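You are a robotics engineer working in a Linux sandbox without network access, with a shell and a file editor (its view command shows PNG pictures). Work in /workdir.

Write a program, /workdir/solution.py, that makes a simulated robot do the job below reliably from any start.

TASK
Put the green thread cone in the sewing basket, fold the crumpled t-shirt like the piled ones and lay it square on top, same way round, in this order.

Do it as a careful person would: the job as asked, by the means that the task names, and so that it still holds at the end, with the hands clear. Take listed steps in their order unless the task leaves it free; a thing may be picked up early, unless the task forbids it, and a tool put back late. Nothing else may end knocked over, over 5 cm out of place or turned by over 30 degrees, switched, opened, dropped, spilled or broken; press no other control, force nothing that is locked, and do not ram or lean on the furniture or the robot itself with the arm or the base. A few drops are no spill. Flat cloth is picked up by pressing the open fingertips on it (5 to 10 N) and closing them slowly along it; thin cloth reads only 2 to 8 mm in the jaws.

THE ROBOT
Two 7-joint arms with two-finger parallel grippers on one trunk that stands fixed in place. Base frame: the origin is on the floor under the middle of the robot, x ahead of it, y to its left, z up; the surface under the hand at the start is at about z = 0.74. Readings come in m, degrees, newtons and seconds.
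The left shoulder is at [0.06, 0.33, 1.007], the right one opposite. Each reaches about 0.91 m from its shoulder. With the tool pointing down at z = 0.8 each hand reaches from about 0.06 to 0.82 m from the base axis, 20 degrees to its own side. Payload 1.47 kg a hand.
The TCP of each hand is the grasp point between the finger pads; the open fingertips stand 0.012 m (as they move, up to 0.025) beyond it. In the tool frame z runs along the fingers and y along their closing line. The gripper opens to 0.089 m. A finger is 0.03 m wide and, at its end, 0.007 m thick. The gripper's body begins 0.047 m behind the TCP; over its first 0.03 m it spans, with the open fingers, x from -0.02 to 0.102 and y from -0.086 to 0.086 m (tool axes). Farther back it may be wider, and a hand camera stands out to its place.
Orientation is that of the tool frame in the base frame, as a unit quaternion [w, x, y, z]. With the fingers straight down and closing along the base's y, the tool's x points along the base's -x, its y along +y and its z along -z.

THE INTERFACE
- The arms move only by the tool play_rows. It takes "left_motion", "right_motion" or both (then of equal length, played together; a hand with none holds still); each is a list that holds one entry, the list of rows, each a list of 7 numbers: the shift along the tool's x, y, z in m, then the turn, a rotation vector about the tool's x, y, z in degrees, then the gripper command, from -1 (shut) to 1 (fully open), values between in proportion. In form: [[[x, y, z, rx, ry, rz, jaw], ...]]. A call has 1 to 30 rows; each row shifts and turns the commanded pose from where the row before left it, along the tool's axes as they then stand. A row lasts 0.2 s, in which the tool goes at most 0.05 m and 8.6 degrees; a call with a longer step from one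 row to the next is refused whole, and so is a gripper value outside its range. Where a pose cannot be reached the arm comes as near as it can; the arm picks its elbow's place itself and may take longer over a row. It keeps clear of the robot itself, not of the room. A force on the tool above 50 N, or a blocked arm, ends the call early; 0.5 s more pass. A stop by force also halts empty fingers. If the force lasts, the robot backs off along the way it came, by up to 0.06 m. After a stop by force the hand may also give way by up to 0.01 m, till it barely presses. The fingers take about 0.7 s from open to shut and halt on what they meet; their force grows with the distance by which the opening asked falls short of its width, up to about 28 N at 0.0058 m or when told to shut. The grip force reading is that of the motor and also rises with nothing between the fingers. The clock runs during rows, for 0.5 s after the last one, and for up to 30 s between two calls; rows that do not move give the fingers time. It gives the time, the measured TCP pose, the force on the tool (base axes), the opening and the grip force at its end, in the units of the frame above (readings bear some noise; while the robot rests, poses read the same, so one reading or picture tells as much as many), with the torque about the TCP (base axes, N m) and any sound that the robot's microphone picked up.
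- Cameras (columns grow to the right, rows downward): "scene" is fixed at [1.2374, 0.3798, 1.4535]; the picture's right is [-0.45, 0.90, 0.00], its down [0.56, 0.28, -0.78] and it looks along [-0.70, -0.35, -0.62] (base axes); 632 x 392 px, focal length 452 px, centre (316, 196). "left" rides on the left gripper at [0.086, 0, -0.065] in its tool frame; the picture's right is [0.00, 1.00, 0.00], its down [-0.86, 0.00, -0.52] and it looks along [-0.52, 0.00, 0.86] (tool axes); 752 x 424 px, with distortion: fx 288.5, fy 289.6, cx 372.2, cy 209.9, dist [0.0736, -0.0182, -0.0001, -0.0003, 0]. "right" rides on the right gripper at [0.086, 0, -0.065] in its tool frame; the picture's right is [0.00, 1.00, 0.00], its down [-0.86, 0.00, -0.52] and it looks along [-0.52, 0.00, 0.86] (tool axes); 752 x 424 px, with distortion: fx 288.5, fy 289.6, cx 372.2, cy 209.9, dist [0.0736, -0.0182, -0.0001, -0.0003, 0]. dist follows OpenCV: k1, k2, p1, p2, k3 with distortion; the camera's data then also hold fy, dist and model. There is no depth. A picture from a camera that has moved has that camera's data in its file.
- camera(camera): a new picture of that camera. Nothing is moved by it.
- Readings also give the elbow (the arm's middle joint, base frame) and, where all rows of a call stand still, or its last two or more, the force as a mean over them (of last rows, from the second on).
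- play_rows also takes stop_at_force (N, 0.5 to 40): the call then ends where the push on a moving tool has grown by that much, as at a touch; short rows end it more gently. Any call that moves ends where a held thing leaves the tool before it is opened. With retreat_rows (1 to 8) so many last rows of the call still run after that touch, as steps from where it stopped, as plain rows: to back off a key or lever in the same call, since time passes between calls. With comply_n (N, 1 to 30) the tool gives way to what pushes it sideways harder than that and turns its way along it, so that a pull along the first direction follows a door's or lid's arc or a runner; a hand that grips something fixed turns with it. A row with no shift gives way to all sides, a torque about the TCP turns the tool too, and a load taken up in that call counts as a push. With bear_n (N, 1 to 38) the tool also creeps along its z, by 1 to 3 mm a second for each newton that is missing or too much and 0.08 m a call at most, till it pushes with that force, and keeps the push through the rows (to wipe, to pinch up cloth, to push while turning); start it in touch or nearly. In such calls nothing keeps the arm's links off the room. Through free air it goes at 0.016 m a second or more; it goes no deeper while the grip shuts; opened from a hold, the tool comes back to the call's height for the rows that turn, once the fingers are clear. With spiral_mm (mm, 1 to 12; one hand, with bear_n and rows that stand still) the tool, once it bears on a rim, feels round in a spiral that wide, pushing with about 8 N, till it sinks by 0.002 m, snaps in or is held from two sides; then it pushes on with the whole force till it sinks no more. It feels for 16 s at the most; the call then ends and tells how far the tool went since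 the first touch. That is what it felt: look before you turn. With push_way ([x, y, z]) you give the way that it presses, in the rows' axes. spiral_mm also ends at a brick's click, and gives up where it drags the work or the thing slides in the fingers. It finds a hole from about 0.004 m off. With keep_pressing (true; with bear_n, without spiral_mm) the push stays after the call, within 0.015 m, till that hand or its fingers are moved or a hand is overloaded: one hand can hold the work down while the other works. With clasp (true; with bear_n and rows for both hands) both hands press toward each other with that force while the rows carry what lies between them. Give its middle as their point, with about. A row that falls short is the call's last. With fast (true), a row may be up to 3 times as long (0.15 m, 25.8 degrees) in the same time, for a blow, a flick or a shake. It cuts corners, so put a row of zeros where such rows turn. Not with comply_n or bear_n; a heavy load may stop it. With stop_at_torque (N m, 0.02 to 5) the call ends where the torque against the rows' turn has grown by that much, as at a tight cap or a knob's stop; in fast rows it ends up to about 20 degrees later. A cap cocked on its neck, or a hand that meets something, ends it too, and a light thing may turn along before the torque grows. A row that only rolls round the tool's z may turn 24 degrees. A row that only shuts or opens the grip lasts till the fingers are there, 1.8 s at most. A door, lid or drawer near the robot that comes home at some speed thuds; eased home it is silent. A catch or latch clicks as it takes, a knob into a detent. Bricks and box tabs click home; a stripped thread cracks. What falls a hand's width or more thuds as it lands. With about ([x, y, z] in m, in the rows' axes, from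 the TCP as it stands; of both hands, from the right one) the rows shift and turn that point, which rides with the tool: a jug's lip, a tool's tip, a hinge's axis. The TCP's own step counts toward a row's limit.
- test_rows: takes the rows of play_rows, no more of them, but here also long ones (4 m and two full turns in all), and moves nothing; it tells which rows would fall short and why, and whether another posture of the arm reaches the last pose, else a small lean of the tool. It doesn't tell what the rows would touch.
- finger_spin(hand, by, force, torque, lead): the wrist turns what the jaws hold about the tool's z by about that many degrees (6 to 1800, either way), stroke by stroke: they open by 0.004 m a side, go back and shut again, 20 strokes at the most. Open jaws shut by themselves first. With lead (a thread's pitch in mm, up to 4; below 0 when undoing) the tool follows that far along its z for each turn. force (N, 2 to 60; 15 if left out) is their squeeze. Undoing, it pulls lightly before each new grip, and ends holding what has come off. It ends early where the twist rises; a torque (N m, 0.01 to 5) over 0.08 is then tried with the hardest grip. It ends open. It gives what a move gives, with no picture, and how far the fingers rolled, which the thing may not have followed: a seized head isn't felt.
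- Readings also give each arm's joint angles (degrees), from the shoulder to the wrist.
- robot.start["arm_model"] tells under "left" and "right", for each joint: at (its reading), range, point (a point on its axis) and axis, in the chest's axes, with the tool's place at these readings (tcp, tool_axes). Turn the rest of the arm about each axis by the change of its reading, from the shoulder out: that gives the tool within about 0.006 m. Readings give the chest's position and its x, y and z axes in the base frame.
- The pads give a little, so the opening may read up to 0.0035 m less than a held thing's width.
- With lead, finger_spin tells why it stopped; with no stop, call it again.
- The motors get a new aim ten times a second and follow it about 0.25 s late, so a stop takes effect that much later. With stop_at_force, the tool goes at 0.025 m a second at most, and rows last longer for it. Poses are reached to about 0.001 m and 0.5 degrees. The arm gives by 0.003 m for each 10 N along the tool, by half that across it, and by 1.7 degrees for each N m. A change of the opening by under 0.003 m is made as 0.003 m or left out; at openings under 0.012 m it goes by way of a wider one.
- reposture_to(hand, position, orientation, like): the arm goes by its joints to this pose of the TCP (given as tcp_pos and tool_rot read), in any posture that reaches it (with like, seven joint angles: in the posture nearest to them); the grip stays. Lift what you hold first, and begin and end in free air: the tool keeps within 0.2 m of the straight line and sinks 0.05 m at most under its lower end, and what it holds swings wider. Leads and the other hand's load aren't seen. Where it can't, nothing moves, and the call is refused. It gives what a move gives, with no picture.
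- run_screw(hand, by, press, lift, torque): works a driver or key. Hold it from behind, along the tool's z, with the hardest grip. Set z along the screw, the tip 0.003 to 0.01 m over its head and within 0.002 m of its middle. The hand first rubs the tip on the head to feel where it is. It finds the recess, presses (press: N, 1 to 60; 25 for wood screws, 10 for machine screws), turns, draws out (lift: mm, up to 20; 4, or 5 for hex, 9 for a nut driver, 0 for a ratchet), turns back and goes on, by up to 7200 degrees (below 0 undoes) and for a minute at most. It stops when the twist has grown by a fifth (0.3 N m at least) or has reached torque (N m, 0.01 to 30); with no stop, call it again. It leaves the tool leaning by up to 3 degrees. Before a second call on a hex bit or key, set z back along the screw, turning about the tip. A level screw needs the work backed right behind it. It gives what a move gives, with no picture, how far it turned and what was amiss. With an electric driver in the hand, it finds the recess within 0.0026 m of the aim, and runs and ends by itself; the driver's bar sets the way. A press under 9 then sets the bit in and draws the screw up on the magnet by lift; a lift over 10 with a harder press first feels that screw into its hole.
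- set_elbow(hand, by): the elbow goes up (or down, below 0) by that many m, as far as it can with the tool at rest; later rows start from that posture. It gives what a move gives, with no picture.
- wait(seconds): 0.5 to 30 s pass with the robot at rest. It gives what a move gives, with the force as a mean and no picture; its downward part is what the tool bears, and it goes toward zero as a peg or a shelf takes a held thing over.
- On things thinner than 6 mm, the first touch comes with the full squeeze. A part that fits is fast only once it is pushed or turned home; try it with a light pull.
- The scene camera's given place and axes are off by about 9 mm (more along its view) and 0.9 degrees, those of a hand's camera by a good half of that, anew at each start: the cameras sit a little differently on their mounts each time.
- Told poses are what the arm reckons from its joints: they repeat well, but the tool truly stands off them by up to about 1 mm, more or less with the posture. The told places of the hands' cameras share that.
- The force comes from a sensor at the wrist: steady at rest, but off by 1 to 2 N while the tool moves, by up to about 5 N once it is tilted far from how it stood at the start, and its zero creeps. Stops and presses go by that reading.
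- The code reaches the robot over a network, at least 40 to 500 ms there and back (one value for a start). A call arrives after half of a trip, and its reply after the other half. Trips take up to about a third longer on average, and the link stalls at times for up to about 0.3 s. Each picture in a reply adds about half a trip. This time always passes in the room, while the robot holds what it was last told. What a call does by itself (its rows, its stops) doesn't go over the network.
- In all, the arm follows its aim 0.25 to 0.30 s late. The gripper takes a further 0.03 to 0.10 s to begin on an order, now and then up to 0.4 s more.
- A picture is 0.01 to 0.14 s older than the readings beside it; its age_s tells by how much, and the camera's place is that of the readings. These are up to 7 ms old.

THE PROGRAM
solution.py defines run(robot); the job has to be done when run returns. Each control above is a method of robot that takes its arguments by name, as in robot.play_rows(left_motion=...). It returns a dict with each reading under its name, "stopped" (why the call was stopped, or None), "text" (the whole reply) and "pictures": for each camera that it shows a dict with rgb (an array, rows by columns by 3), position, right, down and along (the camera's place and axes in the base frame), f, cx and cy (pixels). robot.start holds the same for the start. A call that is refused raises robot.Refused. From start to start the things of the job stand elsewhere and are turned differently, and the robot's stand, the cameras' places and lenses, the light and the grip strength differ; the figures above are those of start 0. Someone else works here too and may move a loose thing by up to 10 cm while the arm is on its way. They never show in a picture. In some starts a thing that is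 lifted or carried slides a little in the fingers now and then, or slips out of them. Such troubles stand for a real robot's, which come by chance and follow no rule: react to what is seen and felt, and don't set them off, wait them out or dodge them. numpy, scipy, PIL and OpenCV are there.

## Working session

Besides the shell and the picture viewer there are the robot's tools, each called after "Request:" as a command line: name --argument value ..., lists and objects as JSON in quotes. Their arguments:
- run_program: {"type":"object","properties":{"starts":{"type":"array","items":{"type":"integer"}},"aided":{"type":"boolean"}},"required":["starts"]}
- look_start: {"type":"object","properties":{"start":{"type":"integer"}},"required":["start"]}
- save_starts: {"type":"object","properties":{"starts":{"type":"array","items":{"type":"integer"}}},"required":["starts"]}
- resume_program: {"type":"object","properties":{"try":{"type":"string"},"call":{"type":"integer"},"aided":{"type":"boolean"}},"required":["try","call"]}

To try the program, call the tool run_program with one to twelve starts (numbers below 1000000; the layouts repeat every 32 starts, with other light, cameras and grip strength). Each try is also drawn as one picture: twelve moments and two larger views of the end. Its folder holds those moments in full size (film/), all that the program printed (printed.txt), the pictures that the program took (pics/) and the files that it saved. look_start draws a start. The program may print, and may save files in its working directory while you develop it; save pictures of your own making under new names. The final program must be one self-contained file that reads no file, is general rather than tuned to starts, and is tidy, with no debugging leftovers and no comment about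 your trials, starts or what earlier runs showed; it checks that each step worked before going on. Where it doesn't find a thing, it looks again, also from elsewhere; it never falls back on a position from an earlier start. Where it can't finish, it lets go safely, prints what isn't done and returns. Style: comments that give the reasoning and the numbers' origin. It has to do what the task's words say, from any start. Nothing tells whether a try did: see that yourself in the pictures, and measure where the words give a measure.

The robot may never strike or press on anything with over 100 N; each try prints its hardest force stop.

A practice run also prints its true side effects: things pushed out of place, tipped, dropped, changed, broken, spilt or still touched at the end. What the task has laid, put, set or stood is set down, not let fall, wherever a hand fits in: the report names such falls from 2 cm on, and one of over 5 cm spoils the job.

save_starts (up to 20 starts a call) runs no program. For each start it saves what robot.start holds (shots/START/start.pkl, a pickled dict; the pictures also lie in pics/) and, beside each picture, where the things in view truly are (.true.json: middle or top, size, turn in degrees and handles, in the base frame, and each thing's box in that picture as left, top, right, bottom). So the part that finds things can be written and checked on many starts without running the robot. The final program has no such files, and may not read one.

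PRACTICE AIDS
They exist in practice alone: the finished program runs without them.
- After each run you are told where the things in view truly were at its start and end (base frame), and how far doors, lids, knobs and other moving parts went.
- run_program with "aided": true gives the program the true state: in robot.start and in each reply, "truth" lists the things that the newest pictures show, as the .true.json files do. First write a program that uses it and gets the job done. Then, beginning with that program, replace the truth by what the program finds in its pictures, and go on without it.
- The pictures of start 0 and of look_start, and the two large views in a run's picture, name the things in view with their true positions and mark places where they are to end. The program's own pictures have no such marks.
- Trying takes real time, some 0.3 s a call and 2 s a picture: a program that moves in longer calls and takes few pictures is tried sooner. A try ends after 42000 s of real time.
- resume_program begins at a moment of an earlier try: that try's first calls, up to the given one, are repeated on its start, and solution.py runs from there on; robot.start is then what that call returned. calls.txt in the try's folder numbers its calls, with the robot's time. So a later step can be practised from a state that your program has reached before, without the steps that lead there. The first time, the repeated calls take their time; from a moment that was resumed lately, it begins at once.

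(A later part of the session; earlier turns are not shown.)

```bash
cd /workdir; cat src/a_core.py src/b_see.py
```

```text
"""Put the thread cone in the basket, then spread, fold and pile the t-shirt."""
import itertools

import cv2
import numpy as np
from scipy.ndimage import gaussian_filter1d
from scipy.optimize import least_squares
from scipy.spatial import cKDTree
from scipy.spatial.transform import Rotation

HANDS = ("left", "right")
SIDE = {"left": 1.0, "right": -1.0}
OTHER = {"left": "right", "right": "left"}
SHOULDER = {h: np.array([0.06, 0.33 * SIDE[h], 1.007]) for h in HANDS}
OPEN = 0.089          # widest opening of the jaws
TIP = 0.025           # fingertips beyond the TCP at openings under about 0.05 m
# The arm, from robot.start["arm_model"]: the wrist centre lies 0.247 m behind
# the TCP and 0.076 m to the side of the tool's axis. Stretched out it is
# 0.649 m from the shoulder, folded up 0.14 m; a margin is kept at both ends.
WRIST_BACK, WRIST_SIDE, SPAN_MIN, SPAN_MAX = 0.247, 0.076, 0.21, 0.625
UPPER_ARM, FOREARM = 0.298, 0.351


class Trouble(Exception):
    """A step did not work out; the caller may look again and retry."""


# ------------------------------------------------------------------ geometry

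def unit(v):
    v = np.asarray(v, float)
    return v / max(np.linalg.norm(v), 1e-9)


def perp(v):
    """v turned a quarter turn to the left."""
    return np.array([-v[1], v[0]])


def heading(v):
    return np.degrees(np.arctan2(v[1], v[0]))


def direction(degrees):
    return np.array([np.cos(np.radians(degrees)), np.sin(np.radians(degrees))])


def dist(a, b):
    return float(np.linalg.norm(np.subtract(a, b)))


def wrap(degrees):
    return (degrees + 180.0) % 360.0 - 180.0


# A pose is seven numbers: the point between the fingertips (x, y, z), the lean
# of the fingers from straight down toward +x and +y and the yaw (degrees), and
# the opening. At yaw 180 the jaws close along y and the camera is on the far
# side; that is also the middle of the last joint's range.
XY, Z, LEAN, YAW, GAP = slice(0, 2), 2, slice(3, 5), 5, 6


def pose(xy, z, yaw, lean=(0.0, 0.0), gap=0.0):
    return np.array([xy[0], xy[1], z, lean[0], lean[1], yaw, gap], float)


def changed(s, xy=None, z=None, yaw=None, lean=None, gap=None):
    s = s.copy()
    for part, value in ((XY, xy), (Z, z), (YAW, yaw), (LEAN, lean), (GAP, gap)):
        if value is not None:
            s[part] = value
    return s


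def tilt(lean):
    return cv2.Rodrigues(np.radians([lean[1], -lean[0], 0.0]))[0]


def axes(s):
    """The tool's axes as columns."""
    c, n = direction(s[YAW])
    return tilt(s[LEAN]) @ np.array([[-c, -n, 0.0], [-n, c, 0.0], [0.0, 0.0, -1.0]])


def tcp(s):
    return s[:3] - TIP * axes(s)[:, 2]


def backed(s, by):
    """The pose drawn back along the fingers."""
    s = s.copy()
    s[:3] -= by * axes(s)[:, 2]
    return s


def azimuth(hand, s):
    """The way that the arm points, seen from above."""
    return heading((backed(s, WRIST_BACK)[:3] - SHOULDER[hand])[:2])


def span(hand, s):
    """Distance from the shoulder to the wrist centre."""
    along = axes(s)[:, 2]
    w = s[:3] - (TIP + WRIST_BACK) * along - SHOULDER[hand]
    ahead = w @ along
    return float(np.hypot(ahead, np.linalg.norm(w - ahead * along) - WRIST_SIDE))


def reachable(hand, s):
    return SPAN_MIN <= span(hand, s) <= SPAN_MAX


def within_reach(hand, s):
    """The pose, its fingers leant away from (or toward) the shoulder as far as the reach asks."""
    out = unit(s[XY] - SHOULDER[hand][:2])
    sign = 1.0 if span(hand, s) > SPAN_MAX else -1.0
    for extra in np.arange(0.0, 80.0, 2.0):
        t = changed(s, lean=s[LEAN] + sign * extra * out)
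        if reachable(hand, t):
            return t
    raise Trouble("a place is out of the %s arm's reach" % hand)


def far_out(hand, xy, z):
    """Whether a hand would have to lean by more than 70 degrees to get to a place."""
    return span(hand, pose(xy, z, 180.0, 70 * unit(xy - SHOULDER[hand][:2]))) > SPAN_MAX - 0.005


def yaw_strain(hand, s):
    """Roughly the last joint's angle; it ends at 175 degrees either way."""
    return abs(s[YAW] - 180.0 - azimuth(hand, s))


def yaws_closing_along(hand, xy, way):
    """The yaws, nearest to the middle of the range first, at which the jaws close along way."""
    middle = 180.0 + heading(np.asarray(xy) - SHOULDER[hand][:2])
    first = middle + wrap(2 * (heading(way) - 90.0 - middle)) / 2
    second = first + (180.0 if first < middle else -180.0)
    return [yaw for yaw in (first, second) if abs(yaw - middle) < 155.0]


def finger_drop(s):
    """How far the lowest corner of a finger (0.03 m wide, 0.007 m thick) is under the pose's point."""
    R = axes(s)
    return 0.015 * abs(R[2, 0]) + (s[GAP] / 2 + 0.007) * abs(R[2, 1])


def hand_points(s):
    """Corners of the fingertips, then of the gripper's body and of its camera, from the data sheet."""
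    outer, half = s[GAP] / 2 + 0.007, 0.05 + s[GAP] * 0.4
    corners = [(x, y, TIP) for x in (-0.012, 0.012) for y in (-outer, outer)]
    corners += [(x, y, -0.047) for x in (-0.02, 0.03) for y in (-half, 0.0, half)]
    corners += [(x, y, z) for x in (0.065, 0.102) for y in (-0.022, 0.022) for z in (-0.047, -0.085)]
    return tcp(s) + np.array(corners) @ axes(s).T


# The hand as a chain of balls in the tool's axes: x, y, z and radius.
HAND_BALLS = np.array([(0, 0, 0.01, 0.022), (0, 0, -0.03, 0.03), (0, 0.04, -0.07, 0.032), (0, -0.04, -0.07, 0.032),
                       (0.085, 0, -0.068, 0.03), (0.06, 0, -0.12, 0.025), (0, 0, -0.12, 0.055),
                       (0, 0, -0.18, 0.055), (0, 0, -0.25, 0.06)])


def arm_balls(hand, s):
    """Middles and radii of balls that cover hand and forearm, with the elbow up."""
    R, point = axes(s), tcp(s)
    wrist = point - WRIST_BACK * R[:, 2]
    back = SHOULDER[hand] - wrist
    wrist = wrist + WRIST_SIDE * unit(back - (back @ R[:, 2]) * R[:, 2])
    out, length = unit(wrist - SHOULDER[hand]), np.clip(dist(wrist, SHOULDER[hand]), 0.1, 0.645)
    ahead = (UPPER_ARM ** 2 - FOREARM ** 2 + length ** 2) / (2 * length)
    rise = np.sqrt(max(UPPER_ARM ** 2 - ahead ** 2, 0.0))
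    elbow = SHOULDER[hand] + ahead * out + rise * unit((0, 0, 1) - out[2] * out)
    middles = np.vstack([point + HAND_BALLS[:, :3] @ R.T, np.linspace(wrist, elbow, 6)])
    return middles, np.r_[HAND_BALLS[:, 3], [0.06] * 6]


def gap_between(a, b):
    """Free space between two sets of balls."""
    return float((np.linalg.norm(a[0][:, None] - b[0][None], axis=2) - a[1][:, None] - b[1][None]).min())


# -------------------------------------------------------------------- motion

class Arms:
    """Moves the hands through poses and keeps track of what was commanded."""

    def __init__(self, robot):
        self.robot = robot
        self.reading = robot.start
        self.at = {}
        for hand in HANDS:
            self.at[hand] = self.measured(hand, self.width(hand) if self.width(hand) > 0.012 else 0.0)

    def width(self, hand):
        return self.reading[hand + "_gripper_width"]

    def force(self, hand):
        return np.array(self.reading[hand + "_force"], float)

    def holds(self, hand):
        """Empty jaws read 0.0000 m when shut, the thinnest hold of cloth 0.0015 m."""
        return self.at[hand][GAP] == 0.0 and self.width(hand) > 0.0006

    def measured(self, hand, gap):
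        w, x, y, z = self.reading[hand + "_tool_rot"]
        R = Rotation.from_quat([x, y, z, w]).as_matrix()
        along = R[:, 2]
        lean = unit(along[:2]) * np.degrees(np.arctan2(np.hypot(*along[:2]), -along[2]))
        tip = np.array(self.reading[hand + "_tcp_pos"]) + TIP * along
        s = pose(tip, tip[2], heading(-(tilt(lean).T @ R)[:2, 0]), lean, gap)
        # Of the yaws that differ by whole turns, the last joint tells the true one.
        near = 180.0 + azimuth(hand, s) + SIDE[hand] * self.reading[hand + "_joint angles"][6]
        s[YAW] = near + wrap(s[YAW] - near)
        return s

    def picture(self, camera):
        return self.robot.camera(camera=camera)["pictures"][camera]

    def steps(self, paths, step, turn):
        """Poses for each row; both hands pass their waypoints together."""
        rows = {h: [self.at[h]] for h in paths}
        for goals in zip(*paths.values()):
            moves = {h: goal - rows[h][-1] for h, goal in zip(paths, goals)}
            count = 1
            for move in moves.values():
                angle = np.hypot(np.linalg.norm(move[LEAN]), move[YAW]) + 0.3 * np.linalg.norm(move[LEAN])
                length = np.linalg.norm(move[:3]) + TIP * np.radians(np.linalg.norm(move[LEAN]))
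                count = max(count, int(np.ceil(max(length / step, angle / turn) - 1e-6)))
            for hand, move in moves.items():
                first = rows[hand][-1]
                rows[hand] += [first + move * k / count for k in range(1, count + 1)]
        return rows

    @staticmethod
    def encode(poses):
        rows = []
        for a, b in zip(poses, poses[1:]):
            R = axes(a)
            spin = np.degrees(Rotation.from_matrix(R.T @ axes(b)).as_rotvec())
            jaw = np.clip(2 * b[GAP] / OPEN - 1, -1, 1)
            rows.append([float(v) for v in (*(R.T @ (tcp(b) - tcp(a))), *spin, jaw)])
        return [rows]

    def apart(self, **paths):
        """The least free space between the arms on these paths."""
        rows = self.steps(paths, 0.04, 20.0)
        count = len(next(iter(rows.values())))
        left, right = (rows.get(h, [self.at[h]] * count)[1:] for h in HANDS)
        return min(gap_between(arm_balls("left", a), arm_balls("right", b)) for a, b in zip(left, right))

    def feasible(self, **paths):
        """Whether the arms stay apart on these paths and the robot finds no fault with them."""
        if self.apart(**paths) < 0.005:
            return False
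        rows = self.steps(paths, 0.12, 30.0)
        try:
            reply = self.robot.test_rows(**{h + "_motion": self.encode(r[:31]) for h, r in rows.items()})
        except self.robot.Refused:
            return False
        return "short" not in reply["text"]

    def move(self, step=0.045, turn=8.0, touch=None, **paths):
        """Play the paths. With touch (N) a contact ends the move, and True is returned."""
        rows = self.steps(paths, step, turn)
        count = len(next(iter(rows.values()))) - 1
        options = {"stop_at_force": touch} if touch else {}
        for first in range(0, count, 30):
            part = {h: r[first:first + 31] for h, r in rows.items()}
            self.reading = self.robot.play_rows(**{h + "_motion": self.encode(r) for h, r in part.items()}, **options)
            stopped = self.reading["stopped"]
            short = "out of reach" in self.reading["text"]
            for hand, poses in part.items():
                gap = poses[-1][GAP]
                if stopped or short:
                    gap = min(poses, key=lambda s: dist(tcp(s), self.reading[hand + "_tcp_pos"]))[GAP]
                self.at[hand] = self.measured(hand, gap) if stopped or short else poses[-1]
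            if stopped and touch and "as much as was asked" in stopped:
                return True
            if stopped:
                raise Trouble(stopped)
            if short and any(dist(self.at[h][:3], p[-1][:3]) > 0.008 for h, p in part.items()):
                raise Trouble("an arm fell short of its goal")
        return False

    def untwist(self, hand):
        """With the upper arm upright, joints 1 and 3 drift against each other, and in time run into their ends."""
        if abs(self.reading[hand + "_joint angles"][2]) > 18:
            self.reset(hand, self.at[hand])

    def reset(self, hand, s):
        """Go to a pose by the joints, into the plain posture: elbow up, wrist untwisted."""
        x, y, z, w = Rotation.from_matrix(axes(s)).as_quat()
        like = [-SIDE[hand] * azimuth(hand, s), -10.0, 0.0, 115.0, 0.0, 70.0,
                SIDE[hand] * (s[YAW] - 180.0 - azimuth(hand, s))]
        try:
            self.reading = self.robot.reposture_to(hand=hand, position=[float(v) for v in tcp(s)],
                                                   orientation=[float(v) for v in (w, x, y, z)],
                                                   like=[float(v) for v in like])
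        except self.robot.Refused as refusal:
            raise Trouble(str(refusal))
        gap = self.at[hand][GAP]
        self.at[hand] = self.measured(hand, gap) if self.reading["stopped"] else changed(s, gap=gap)


# -------------------------------------------------------------------- seeing

CELL = 0.002          # side of a cell in the maps of the table; about a pixel from 0.55 m up
ORIGIN = np.array([0.08, -1.05])
SHAPE = (560, 1050)   # cells along x and along y: everything that the arms can get near

# Hue (degrees), least saturation and least brightness (of 255). In pictures
# under all lights the shirts had hue 31-45 and saturation over 165, the table
# saturation under 90.
YELLOW, BLUE, GREEN, RED = (28, 56, 128, 45), (192, 225, 95, 50), (95, 165, 80, 22), (-15, 22, 125, 110)


def to_cell(xy):
    """OpenCV's (column, row) of a place in the maps."""
    return ((np.asarray(xy) - ORIGIN) / CELL)[..., ::-1]


def to_place(cell):
    return np.asarray(cell, float)[..., ::-1] * CELL + ORIGIN


def filled(*polygons):
    mask = np.zeros(SHAPE, np.uint8)
    for polygon in polygons:
        cv2.fillPoly(mask, [np.round(to_cell(polygon) * 8).astype(np.int32)], 1, shift=3)
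    return mask > 0


def morph(mask, operation, radius):
    size = 2 * int(round(radius / CELL)) + 1
    disc = cv2.getStructuringElement(cv2.MORPH_ELLIPSE, (size, size))
    return cv2.morphologyEx(mask.astype(np.uint8), operation, disc) > 0


def outlines(mask, least_area):
    """Outer outlines in the base frame, the largest first, each running anticlockwise seen from above."""
    found = cv2.findContours(mask.astype(np.uint8), cv2.RETR_EXTERNAL, cv2.CHAIN_APPROX_NONE)[0]
    found = [to_place(c[:, 0]) for c in found if cv2.contourArea(c) * CELL ** 2 >= least_area]
    found = [c if cv2.contourArea(c.astype(np.float32), True) > 0 else c[::-1] for c in found]
    return sorted(found, key=area, reverse=True)


def area(polygon):
    return cv2.contourArea(np.asarray(polygon, np.float32))


def middle(polygon):
    m = cv2.moments(np.asarray(polygon, np.float32))
    return np.array([m["m10"], m["m01"]]) / m["m00"]


def depth_in(polygon, xy):
    """Distance from a place to the polygon's edge; below zero outside."""
    return cv2.pointPolygonTest(np.asarray(polygon, np.float32), (float(xy[0]), float(xy[1])), True)


def box_around(polygon):
    """Middle, way of the long side, length and width of the smallest box round a polygon."""
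    centre, (a, b), angle = cv2.minAreaRect(np.asarray(polygon, np.float32) * 1000)
    way = direction(angle if a >= b else angle + 90)
    return np.array(centre) / 1000, way, max(a, b) / 1000, min(a, b) / 1000


def rectangle(centre, way, length, width):
    return np.array([centre + i * way * length / 2 + j * perp(way) * width / 2
                     for i, j in ((1, 1), (-1, 1), (-1, -1), (1, -1))])


def coloured(rgb, colour):
    low, high, saturation, brightness = colour
    hsv = cv2.cvtColor(rgb, cv2.COLOR_RGB2HSV_FULL)
    hue = (hsv[..., 0] * (360 / 256) - low) % 360
    return (hue <= high - low) & (hsv[..., 1] >= saturation) & (hsv[..., 2] >= brightness)


class View:
    """A picture with its camera. fix is the camera's shift and turn on its mount, in its own axes."""

    def __init__(self, picture, fix=np.zeros(6)):
        self.picture = picture
        self.rgb = cv2.GaussianBlur(np.ascontiguousarray(picture["rgb"]), (0, 0), 0.7)
        self.K = np.array([[picture["f"], 0, picture["cx"]], [0, picture.get("fy", picture["f"]), picture["cy"]],
                           [0, 0, 1.0]])
        self.lens = np.array(picture.get("dist", np.zeros(5)), float)
        self.mount(fix)

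    def mount(self, fix):
        told = np.array([self.picture[k] for k in ("right", "down", "along")], float).T
        self.position = np.array(self.picture["position"], float) + told @ fix[:3]
        self.axes = told @ cv2.Rodrigues(np.array(fix[3:], float))[0]

    def pixels(self, points):
        local = (np.asarray(points, float) - self.position) @ self.axes
        ahead = local[..., 2]
        x, y = (local[..., i] / np.maximum(ahead, 1e-3) for i in (0, 1))
        r2 = x * x + y * y
        k1, k2, p1, p2, k3 = self.lens
        gain = 1 + r2 * (k1 + r2 * (k2 + r2 * k3))
        u = self.K[0, 0] * (x * gain + 2 * p1 * x * y + p2 * (r2 + 2 * x * x)) + self.K[0, 2]
        v = self.K[1, 1] * (y * gain + p1 * (r2 + 2 * y * y) + 2 * p2 * x * y) + self.K[1, 2]
        # Far outside the picture the lens formula folds back on itself.
        return np.where((r2 < 3.0)[..., None], np.stack([u, v], -1), -1000.0)

    def rays(self, pixels):
        flat = cv2.undistortPoints(np.asarray(pixels, float).reshape(-1, 1, 2), self.K, self.lens)[:, 0]
        return np.c_[flat, np.ones(len(flat))] @ self.axes.T

    def places(self, pixels, z):
        """Where the pixels' rays meet the level z."""
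        rays = self.rays(pixels)
        return self.position[:2] + rays[:, :2] * ((z - self.position[2]) / np.minimum(rays[:, 2:], -1e-3))

    def map(self, z):
        """The picture laid on the level z, black where the camera doesn't see."""
        rows, columns = np.mgrid[:SHAPE[0], :SHAPE[1]]
        points = np.stack([rows * CELL + ORIGIN[0], columns * CELL + ORIGIN[1], np.full(SHAPE, z)], -1)
        return cv2.remap(self.rgb, self.pixels(points).astype(np.float32), None, cv2.INTER_LINEAR)

    def shows(self, outline, z):
        """Whether an outline is whole: it runs neither along the picture's border nor along a black finger."""
        u, v = self.pixels(np.c_[outline, np.full(len(outline), z)]).T
        rows, columns = self.rgb.shape[:2]
        if u.min() < 5 or v.min() < 5 or u.max() > columns - 6 or v.max() > rows - 6:
            return False
        black = cv2.dilate((self.rgb.max(2) < 45).astype(np.uint8), np.ones((11, 11)))
        return (black[v.astype(int), u.astype(int)] * (v > 0.6 * rows)).sum() < 6

    def blobs(self, colour, least):
        """The pixels of each patch of a colour."""
        count, labels, stats, _ = cv2.connectedComponentsWithStats(coloured(self.rgb, colour).astype(np.uint8))
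        return [np.argwhere(labels == k)[:, ::-1].astype(float) for k in range(1, count) if stats[k, 4] >= least]

    def spot(self, colour, near, within):
        """The middle pixel of the largest patch of a colour within so many m of a point, or None."""
        aim = self.pixels(near)
        reach = within * self.K[0, 0] / dist(near, self.position)
        close = [b for b in self.blobs(colour, 8) if dist(b.mean(0), aim) < reach]
        return max(close, key=len).mean(0) if close else None


def near_edge(rgb, xy):
    """The x of the table's near edge: going from a place toward the robot, where the pale, smooth top ends."""
    column, row = to_cell(xy).astype(int)
    band = np.ascontiguousarray(rgb[:row, column - 150:column + 150])
    hsv = cv2.cvtColor(band, cv2.COLOR_RGB2HSV_FULL)
    pale = (hsv[..., 1] < 110) & (hsv[..., 2] > 70)
    level = np.median(hsv[-60:, :, 2][pale[-60:]])
    top = pale & (hsv[..., 2] > 0.78 * level)
    for colour in (YELLOW, BLUE, GREEN):
        top |= coloured(band, colour)
    off = np.nonzero(top.mean(1) < 0.45)[0]
    return ORIGIN[0] + CELL * (off[-1] if len(off) else 0)


def patches(rgb, colour, least_area):
    """Outlines of a colour in a map; specks are dropped, and seams and shadows closed."""
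    mask = morph(coloured(rgb, colour), cv2.MORPH_CLOSE, 0.004)
    return outlines(morph(mask, cv2.MORPH_OPEN, 0.004), least_area)


def mark_on(rgb, outline, colour, least):
    """The middle of what is printed in a colour within an outline, if it has so many cells."""
    cells = np.argwhere(coloured(rgb, colour) & morph(filled(outline), cv2.MORPH_DILATE, 0.01))
    return to_place(np.median(cells, 0)[::-1]) if len(cells) >= least else None


def words_on(rgb, outline):
    """The middle of the lettering. Its thin green strokes blur into the yellow: they are just the greenest cells."""
    cells = np.argwhere(morph(filled(outline), cv2.MORPH_ERODE, 0.014)
                        & (cv2.cvtColor(rgb, cv2.COLOR_RGB2HSV_FULL)[..., 1] > 110))
    red, green, _ = rgb[tuple(cells.T)].T + 1.0
    return to_place(np.median(cells[np.argsort(green / red)[-100:]], 0)[::-1])
```

```bash
cd /workdir; cat src/c_shirt.py src/d_bench.py
```

```text
# ----------------------------------------------------------------- the shirt

# The flat shirt as the hand camera measures it, in m from the middle of the hem
# (up the shirt, across it): hem corner, armpit, the cuff's two corners, neck.
HEM, ARMPIT, CUFF, SLEEVE, NECK = np.array([(0.0, 0.153), (0.251, 0.155), (0.234, 0.189), (0.309, 0.236),
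                                            (0.426, 0.055)])
LENGTH = NECK[0]
FLOWER = np.array([0.304, 0.0])
PATTERN = np.array([p * (1, -1) for p in (HEM, ARMPIT, CUFF, SLEEVE, NECK)] + [NECK, SLEEVE, CUFF, ARMPIT, HEM])


def sampled(polygon, step):
    """Evenly spaced points round an anticlockwise polygon, and their outward normals."""
    closed = np.vstack([polygon, polygon[:1]])
    run = np.r_[0, np.cumsum(np.linalg.norm(np.diff(closed, axis=0), axis=1))]
    at = np.arange(step / 2, run[-1], step)
    points = np.stack([np.interp(at, run, closed[:, i]) for i in (0, 1)], 1)
    along = np.roll(points, -1, 0) - np.roll(points, 1, 0)
    along /= np.maximum(np.linalg.norm(along, axis=1, keepdims=True), 1e-9)
    return points, along[:, ::-1] * (1, -1)


class Frame:
    """Places on the table by their distance from an origin, along a way and to its left."""

    def __init__(self, origin, angle):
        self.origin, self.angle = np.array(origin, float), wrap(angle)
        self.up = direction(angle)
        self.left = perp(self.up)

    def turned(self, local):
        return np.asarray(local, float) @ np.array([self.up, self.left])

    def place(self, local):
        return self.origin + self.turned(local)

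    def local(self, xy):
        return (np.asarray(xy, float) - self.origin) @ np.array([self.up, self.left]).T


class Corner:
    """A corner of the cloth's outline. share is the part of a disc round it that is cloth: 1/4 at a right angle."""

    def __init__(self, xy, inward, share):
        self.xy, self.inward, self.share = xy, inward, share


class Cloth:
    """The shirt as it lies: its outline and, if it shows, the red dot of its print."""

    def __init__(self, outline, dot):
        self.outline, self.dot = outline, dot
        self.points, self.normals = sampled(gaussian_filter1d(outline, 1.5, axis=0, mode="wrap"), 0.004)
        self.inside = to_place(np.argwhere(filled(outline)[::2, ::2])[:, ::-1] * 2)
        radius = 0.03
        near = cKDTree(self.inside).query_ball_point(self.points, radius)
        self.shares = np.array([len(n) for n in near]) * (2 * CELL) ** 2 / (np.pi * radius ** 2)
        self.inwards = np.array([unit(self.inside[n].mean(0) - p) for n, p in zip(near, self.points)])

    def corner(self, way, near=None, within=np.inf):
        """The corner that stands out farthest along a way, within a distance of a place; or None."""
        merit = self.points @ unit(way) - 0.15 * self.shares
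        if near is not None:
            merit[np.linalg.norm(self.points - near, axis=1) > within] = -np.inf
        i = np.argmax(merit)
        if np.isinf(merit[i]) or (near is not None and self.shares[i] > 0.44):
            return None
        return Corner(self.points[i], self.inwards[i], self.shares[i])

    def extremes(self):
        """The two corners farthest apart, and the one that lies farthest from the line between them."""
        apart = np.linalg.norm(self.points[:, None] - self.points[None], axis=2)
        a, b = self.points[list(np.unravel_index(np.argmax(apart), apart.shape))]
        aside = max((self.corner(side * perp(b - a)) for side in (1, -1)), key=lambda c: abs((c.xy - a) @ perp(b - a)))
        return self.corner(a - b), self.corner(b - a), aside


class Fit:
    """The flat pattern laid over the cloth so that as much of its edge as possible runs along the cloth's."""

    STEP = 0.008
    points, normals = sampled(PATTERN, STEP)

    def __init__(self, cloth, guess=None):
        self.cloth = cloth
        # An edge point counts as near only if it also faces the same way.
        self.tree = cKDTree(np.c_[cloth.points, 0.015 * cloth.normals])
        self.frame = max((self.refined(frame) for frame in ([guess] if guess else self.guesses())), key=self.score)
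        self.on_edge = self.nearest(self.frame)[0] < 0.011

    def guesses(self):
        """Each pair of like-facing edge points votes for a place of the pattern, at each of 72 angles."""
        centre = np.array([0.55 * LENGTH, 0.0])
        low = middle(self.cloth.outline) - 0.3
        votes = []
        for angle in range(0, 360, 5):
            frame = Frame((0, 0), angle)
            i, j = np.nonzero(frame.turned(self.normals) @ self.cloth.normals.T > 0.94)
            cells = (self.cloth.points[j] - frame.turned(self.points - centre)[i] - low) / 0.01
            count = np.histogram2d(*cells.T, bins=60, range=[(0, 60)] * 2)[0].astype(np.float32)
            count = cv2.GaussianBlur(count, (0, 0), 0.8)
            peaks = np.argwhere((count == cv2.dilate(count, np.ones((5, 5)))) & (count > 0.6 * count.max()))
            votes += [(count[tuple(p)], low + 0.01 * (p + 0.5) - frame.turned(centre), angle) for p in peaks]
        votes.sort(key=lambda vote: -vote[0])
        return [Frame(origin, angle) for _, origin, angle in votes[:60]]

    def nearest(self, frame):
        return self.tree.query(np.c_[frame.place(self.points), 0.015 * frame.turned(self.normals)])

    def refined(self, frame):
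        for reach in (0.016, 0.013, 0.010, 0.008, 0.008):
            apart, j = self.nearest(frame)
            weight = 1 / (1 + (apart / reach) ** 4)
            arm, normal = frame.turned(self.points), frame.turned(self.normals)
            A = np.c_[normal, arm[:, 0] * normal[:, 1] - arm[:, 1] * normal[:, 0]]
            miss = ((self.cloth.points[j] - frame.origin - arm) * normal).sum(1)
            step = np.linalg.solve(A.T @ (A * weight[:, None]) + np.diag([0.5, 0.5, 0.02]), A.T @ (miss * weight))
            frame = Frame(frame.origin + step[:2], frame.angle + np.degrees(step[2]))
        return frame

    def area_outside(self, frame):
        """Cloth more than 0.01 m outside of the pattern, in square metres."""
        local = frame.local(self.cloth.inside[::4])
        apart, j = cKDTree(self.points).query(local)
        out = (apart > 0.01) & (((local - self.points[j]) * self.normals[j]).sum(1) > 0)
        return out.sum() * 4 * (2 * CELL) ** 2

    def shows_print(self, frame):
        return self.cloth.dot is not None and dist(self.cloth.dot, frame.place(FLOWER)) < 0.03

    def score(self, frame):
        edge = (1 / (1 + (self.nearest(frame)[0] / 0.01) ** 4)).sum() * self.STEP
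        return edge - 15 * self.area_outside(frame) + 0.15 * self.shows_print(frame)

    def share(self, where):
        """The part of the pattern's edge, where a condition on (up, across) holds, that was found."""
        return self.on_edge[where(*self.points.T)].mean()

    def face_up(self):
        """Whether the front is on top; None if the chest is not spread out enough to tell."""
        chest = self.frame.place([FLOWER + (0.06, 0.0), FLOWER + (0.0, 0.05), FLOWER - (0.0, 0.05)])
        if min(depth_in(self.cloth.outline, p) for p in chest) < 0.0:
            return None
        return True if self.shows_print(self.frame) else False if self.cloth.dot is None else None

    def hem_corner(self, side):
        return self.cloth.corner(self.frame.turned((-1, side)), self.frame.place(HEM * (1, side)), 0.05)

    def sleeve_tip(self, side):
        return self.cloth.corner(self.frame.turned((0.35, side)), self.frame.place(SLEEVE * (1, side)), 0.07)

    def side_share(self, side, low, high):
        return self.share(lambda up, across: (up > low) & (up < high) & (side * across > 0.05))

    def shows_hem(self):
        return (self.share(lambda up, across: up < 0.002) > 0.7
                and min(self.side_share(side, 0.002, 0.1) for side in (1, -1)) > 0.7)

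    def shows_sleeves(self):
        """One sleeve and its shoulder in full are enough to tell where the other one's tip is."""
        return self.score(self.frame) > 0.55 and (
            max(self.side_share(side, CUFF[0], LENGTH) for side in (1, -1)) > 0.55 or self.shows_hem())


# ------------------------------------------------------------- the workplace

BASKET_HEIGHT, CONE_HEIGHT = 0.05, 0.086      # as the cameras measure them
# The ray, in the tool's axes, through the middle of that part of a hand camera's
# picture which the open fingers leave free (rows 0 to 268), and the camera's place.
FREE_RAY, CAMERA = unit((-0.325, 0.0, 0.98)), np.array([0.086, 0.0, -0.065])


def nearer_hand(xy):
    return "left" if xy[1] > 0.1 else "right"


class Pile:
    def __init__(self, centre, up, length, width, dot):
        self.centre, self.up, self.length, self.width, self.dot = centre, up, length, width, dot
        self.outline = rectangle(centre, up, length, width)


class Bench:
    """Knows where things are, and moves the hands among them."""

    def __init__(self, robot):
        self.arms = Arms(robot)
        self.fix = {hand: np.zeros(6) for hand in HANDS}
        self.table = 0.74                     # until a hand has felt it
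        self.pile_level = self.table + 0.035  # of the pile's print, until the camera has measured it
        self.pile = self.basket = None
        self.edge = 0.3
        self.centre = np.array([0.55, 0.0])   # of the free room between basket and pile

    @property
    def pile_top(self):
        """The pile's rounded edges and its collar stand a little higher than its print."""
        return self.pile_level + 0.008

    # ---- moving

    def obstacles(self):
        """Outlines with the height of their tops."""
        found = [(self.pile.outline, self.pile_top)] if self.pile else []
        if self.basket is not None:
            found += [(self.basket, self.table + BASKET_HEIGHT),
                      (rectangle(middle(self.basket), direction(0), 0.07, 0.07), self.table + CONE_HEIGHT + 0.01)]
        return found

    def clear(self, s):
        """Whether the hand keeps off table, pile and basket in this pose."""
        points = hand_points(s)
        if points[4:, 2].min() < self.table + 0.02:
            return False
        for outline, top in self.obstacles():
            for i, p in enumerate(points):
                margin = 0.001 if i < 4 else 0.008
                if p[2] < top + margin - 0.006 and depth_in(outline, p) > -margin:
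                    return False
        return True

    def rest(self, hand):
        """A pose beside the work, out of the other arm's way and out of its camera's."""
        y = SIDE[hand] * max(0.3, SIDE[hand] * self.centre[1] + 0.37)
        return pose((0.42, y), self.table + 0.3, 180.0 + 25 * SIDE[hand], gap=OPEN)

    def go_alone(self, hand, goal):
        """Take one hand to a pose, and the other to rest: farther out than usual if the first needs the room."""
        other, busy = OTHER[hand], arm_balls(hand, goal)
        aside = self.rest(other)
        for _ in range(4):
            if gap_between(busy, arm_balls(other, aside)) < 0.08:
                aside[XY] += (-0.02, 0.05 * SIDE[other])
        self.go(**{hand: goal, other: aside})

    def raised(self, hand, s):
        return within_reach(hand, changed(s, z=max(s[Z], self.table + 0.15)))

    def routes(self, goals):
        """Ways to the goals over the things on the table: directly or by way of rest, both at once or in turn."""
        def orders(legs):
            yield [dict(zip(legs, poses)) for poses in zip(*legs.values())]
            for hands in itertools.permutations(legs) if len(legs) == 2 else ():
                yield [{hand: s} for hand in hands for s in legs[hand]]

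        at = self.arms.at
        leave = {h: [self.raised(h, at[h]), self.rest(h)] for h in goals}
        arrive = {h: [self.raised(h, s), s] for h, s in goals.items()}
        for stations in itertools.chain(orders({h: leave[h][:1] + arrive[h] for h in goals}),
                                        (a + b for a in orders(leave) for b in orders(arrive))):
            paths = {h: [at[h]] for h in goals}
            for station in stations:
                for hand, path in paths.items():
                    path.append(station.get(hand, path[-1]))
            yield {h: path[1:] for h, path in paths.items()}

    def go(self, **goals):
        """Take empty hands to poses."""
        arms = self.arms
        for attempt in range(2):
            for paths in self.routes(goals):
                if arms.feasible(**paths):
                    arms.move(**paths)
                    for hand, goal in goals.items():
                        if goal[Z] > self.table + 0.22:
                            arms.untwist(hand)
                    return
            if attempt == 0:
                # Long moves can wind an arm up; it is unwound at its resting place.
                arms.move(**{h: [self.raised(h, arms.at[h])] for h in goals})
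                for hand in HANDS:
                    if not arms.holds(hand):
                        arms.reset(hand, self.rest(hand))
        raise Trouble("no way for the %s hand" % " and the ".join(goals))

    def grips(self, hand, xy, way, gap, z=None, slack=45):
        """Poses that pinch at xy, closing along way or up to slack degrees off it, each with a cost; the best first.

        The hand leans only about its closing line, so that both fingertips touch."""
        found = []
        for twist in range(-slack, slack + 1, 15):
            for yaw in yaws_closing_along(hand, xy, direction(heading(way) + twist)):
                for lean in (-20, -10, 0, 10, 20, 30, 40):
                    camera = -direction(yaw)
                    s = pose(xy + camera * 0.012 * np.clip(lean / 20, -1, 1), 0.0, yaw, lean * camera, gap)
                    s[Z] = (self.table if z is None else z) + 0.001 + 0.8 * finger_drop(s)
                    cost = abs(twist) + 0.8 * abs(lean) + 0.15 * yaw_strain(hand, s) - 8 * SIDE[hand] * camera[1]
                    if reachable(hand, s) and yaw_strain(hand, s) < 150:
                        found.append((cost, s))
        return [(cost, s) for cost, s in sorted(found, key=lambda option: option[0]) if self.clear(s)]

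    def best_pair(self, options):
        """Of each hand's paths, listed with their costs, the cheapest two that leave the arms room; or None."""
        left, right = ([(cost, path, [arm_balls(hand, s) for s in path]) for cost, path in options[hand][:50]]
                       for hand in HANDS)
        for a, b in sorted(itertools.product(left, right), key=lambda pair: pair[0][0] + pair[1][0]):
            if all(gap_between(*balls) > 0.022 for balls in zip(a[2], b[2])):
                return a[0] + b[0], {"left": a[1], "right": b[1]}
        return None

    def press(self, **goals):
        """Lower hands the last bit on to the cloth; one that meets a thick layer stays on top of it."""
        arms = self.arms
        while goals and arms.move(touch=12.0, **{h: [s] for h, s in goals.items()}):
            del goals[max(goals, key=lambda h: arms.force(h)[2])]

    def pinch(self, grips, ends=None):
        """Press the open fingertips on the cloth and shut them; with ends, the hands slide there as they shut."""
        arms = self.arms
        self.go(**{h: changed(s, z=s[Z] + 0.02) for h, s in grips.items()})
        self.press(**grips)
        paths = {}
        for hand in grips:
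            s = arms.at[hand]
            shift = ends[hand][XY] - grips[hand][XY] if ends else np.zeros(2)
            paths[hand] = [changed(s, xy=s[XY] + shift * k, gap=s[GAP] * (1 - k)) for k in (0.25, 0.5, 0.75, 1, 1)]
        arms.move(**{h: path if ends else path[-1:] for h, path in paths.items()})
        if not all(arms.holds(hand) for hand in grips):
            raise Trouble("a hand missed the cloth")

    def release(self, *hands):
        """Open a little and draw the fingers straight out of the cloth."""
        paths = {}
        for hand in hands:
            s = changed(self.arms.at[hand], gap=0.03)
            out = within_reach(hand, backed(s, 0.05))
            paths[hand] = [s, out, within_reach(hand, changed(out, z=out[Z] + 0.06))]
        self.arms.move(step=0.03, **paths)

    def let_go(self):
        """After a mishap: put down what the hands hold, and take them to their resting places."""
        arms = self.arms
        for hand in HANDS:
            try:
                if arms.holds(hand):
                    s = arms.at[hand]
                    xy = np.clip(s[XY], self.centre - (0.1, 0.1), self.centre + (0.02, 0.1))
                    if s[Z] > self.table + 0.06:
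                        arms.move(**{hand: [within_reach(hand, changed(s, xy=xy, z=self.table + 0.13, lean=(0, 0)))]})
                        arms.move(touch=5.0, **{hand: [changed(arms.at[hand], z=self.table + 0.02)]})
                s = changed(arms.at[hand], gap=max(arms.width(hand) + 0.02, 0.03))
                s[GAP] = min(s[GAP], OPEN)
                arms.move(**{hand: [s, s, within_reach(hand, changed(s, z=max(s[Z], self.table + 0.15)))]})
                arms.reset(hand, self.rest(hand))
            except (Trouble, arms.robot.Refused):
                continue

    # ---- looking

    def view(self, hand):
        return View(self.arms.picture(hand), self.fix[hand])

    def look_pose(self, hand, xy, distance):
        """A pose that has a place in the middle of the camera's free view, as near straight down as the arm reaches."""
        out = unit(xy - SHOULDER[hand][:2])
        for extra in (0, 4, -4, 8, -8, 12, -12, 16, -16, 20, -20, 25, -25, 30, -30, 40):
            s = pose((0, 0), 0, 180.0, np.array([18.0, 0.0]) + extra * out, OPEN)
            s[:3] = np.r_[xy, self.table] - axes(s) @ (distance * FREE_RAY + CAMERA - (0, 0, TIP))
            if SPAN_MIN + 0.05 < span(hand, s) < SPAN_MAX - 0.02:
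                return s
        raise Trouble("the %s camera can't be brought over a place" % hand)

    def look(self, hand, xy, distance=0.6):
        goal = self.look_pose(hand, np.asarray(xy), distance)
        if self.arms.holds(OTHER[hand]):
            self.go(**{hand: goal})
        else:
            self.go_alone(hand, goal)
        return self.view(hand)

    def see_basket(self, view):
        """Update the basket's outline, if the picture shows all of it: its rim is a full rectangle."""
        for outline in patches(view.map(self.table + BASKET_HEIGHT), BLUE, 0.012):
            centre, way, length, width = box_around(outline)
            if 0.16 < length < 0.24 and 0.12 < width < 0.2 and view.shows(outline, self.table + BASKET_HEIGHT):
                self.basket = rectangle(centre, way, length, width)
                return True
        return False

    def see_pile(self, view):
        """Update the pile: a yellow rectangle with the print's red dot in its middle and green words under that."""
        rgb = view.map(self.pile_level)
        for outline in patches(rgb, YELLOW, 0.03):
            centre, way, length, width = box_around(outline)
            dot = mark_on(rgb, outline, RED, 15)
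            if (dot is not None and dist(dot, centre) < 0.04 and length < 0.3
                    and area(outline) > 0.82 * length * width and view.shows(outline, self.pile_level)):
                words = words_on(rgb, outline)
                if abs(way @ unit(dot - words)) < 0.7:
                    way, length, width = perp(way), width, length
                self.pile = Pile(centre, way * np.sign(way @ (dot - words)), length, width, dot)
                return True
        return False

    def cloth_in(self, view, height=0.005):
        """The largest piece of yellow on the table that is not the pile, or None."""
        z = self.table + height
        rgb = view.map(z)
        rgb[:max(0, int(to_cell((self.edge - 0.06, 0))[1]))] = 0
        corners = [np.r_[p, level] for p in self.pile.outline for level in (self.table, self.pile_top)]
        hidden = cv2.convexHull(view.places(view.pixels(corners), z).astype(np.float32))[:, 0]
        rgb[morph(filled(hidden), cv2.MORPH_DILATE, 0.004)] = 0
        near = [o for o in patches(rgb, YELLOW, 0.004) if dist(middle(o), self.centre) < 0.45]
        return Cloth(near[0], mark_on(rgb, near[0], RED, 15)) if near else None

    def look_at_cloth(self, xy=None, distance=0.64, height=0.005):
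        """Look at the shirt; again, and from farther off, if a part of it is out of the picture."""
        xy = self.centre if xy is None else xy
        for attempt in range(3):
            view = self.look("right", xy, min(distance + 0.05 * attempt, 0.72))
            cloth = self.cloth_in(view, height)
            if cloth and (attempt == 2 or view.shows(cloth.outline, self.table + height)):
                return cloth
            xy = (cloth.outline.min(0) + cloth.outline.max(0)) / 2 if cloth else self.centre - (0.1 * attempt, 0.1)
        raise Trouble("the shirt is not to be seen")

    # ---- getting to know the place

    def survey(self):
        """Find basket, pile and the table's near edge, and the free room between them."""
        arms = self.arms
        for hand in HANDS:
            arms.reset(hand, pose((0.45, 0.26 * SIDE[hand] - 0.04), self.table + 0.46, 180.0, (22, 0)))
        for hand, see, y in (("left", self.see_basket, 0.38), ("right", self.see_pile, -0.4)):
            for place in ((0.55, y), (0.7, y), (0.4, y), (0.55, y / 2), (0.55, 1.4 * y)):
                self.go(**{hand: self.look_pose(hand, np.array(place), 0.68)})
                if see(self.view(hand)):
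                    break
            else:
                raise Trouble("the %s is not to be seen" % ("basket" if hand == "left" else "pile"))
        self.centre[1] = (self.basket[:, 1].min() + self.pile.outline[:, 1].max()) / 2
        self.calibrate()
        view = self.look("right", (0.45, self.centre[1]), 0.64)
        self.edge = near_edge(view.map(self.table), (0.55, self.centre[1]))
        self.centre[0] = self.hem_line() + LENGTH / 2

    def hem_line(self):
        """The x where the flat shirt begins: on the table, and not so near that the arms are cramped."""
        return max(self.edge + 0.02, 0.34)

    def folding_place(self):
        """Where the flat shirt is to lie: clear of pile and basket, and as near the middle as that allows.

        Each side is folded by both hands, so each arm has to reach across to the other's hem corner."""
        def cost(frame):
            inside = max(depth_in(outline, p) for outline, _ in self.obstacles() for p in frame.place(Fit.points[::3]))
            return (10 * max(0.0, inside + 0.025) + abs(frame.origin[1]) + 0.3 * abs(frame.place(FLOWER)[1])
                    + 0.003 * abs(frame.angle))

        return min((Frame((max(self.edge + 0.02 + HEM[1] * abs(direction(angle)[1]), self.hem_line()), y), angle)
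                    for angle in range(-20, 21, 5) for y in self.centre[1] + np.arange(-0.15, 0.151, 0.01)), key=cost)

    def calibrate(self):
        """Find how the right camera sits on its mount, and the pile's height, from views of the pile's red dot."""
        dot = np.r_[self.pile.dot, self.pile_level]
        facing = 180.0 + heading(dot[:2] - SHOULDER["right"][:2])
        seen = []
        for turn, height, aside in ((0, 0.36, 0.12), (-80, 0.34, 0.0), (-80, 0.13, 0.0), (0, 0.13, 0.0),
                                    (80, 0.13, 0.0), (80, 0.34, 0.0), (0, 0.36, -0.12)):
            s = pose(dot[:2] + aside * direction(facing - 90), dot[2] + height, facing + turn, gap=OPEN)
            self.go(right=within_reach("right", s))
            view = View(self.arms.picture("right"))
            pixel = view.spot(RED, dot, 0.04)
            if pixel is not None:
                seen.append((view, pixel))

        def misses(x):
            for view, _ in seen:
                view.mount(x[:6])
            # In units of the errors to expect: half a pixel; 5 mm and 0.01 rad on the mount; 0.02 m for the dot.
            return np.r_[np.ravel([view.pixels(x[6:]) - pixel for view, pixel in seen]) / 0.5,
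                         x[:3] / 0.005, x[3:6] / 0.01, (x[6:] - dot) / 0.02]

        if len(seen) >= 4:
            x = least_squares(misses, np.r_[np.zeros(6), dot], loss="soft_l1", x_scale=0.01).x
            self.fix["right"], self.pile_level = x[:6], x[8]
        self.see_pile(self.look("right", self.pile.centre, 0.45))
```

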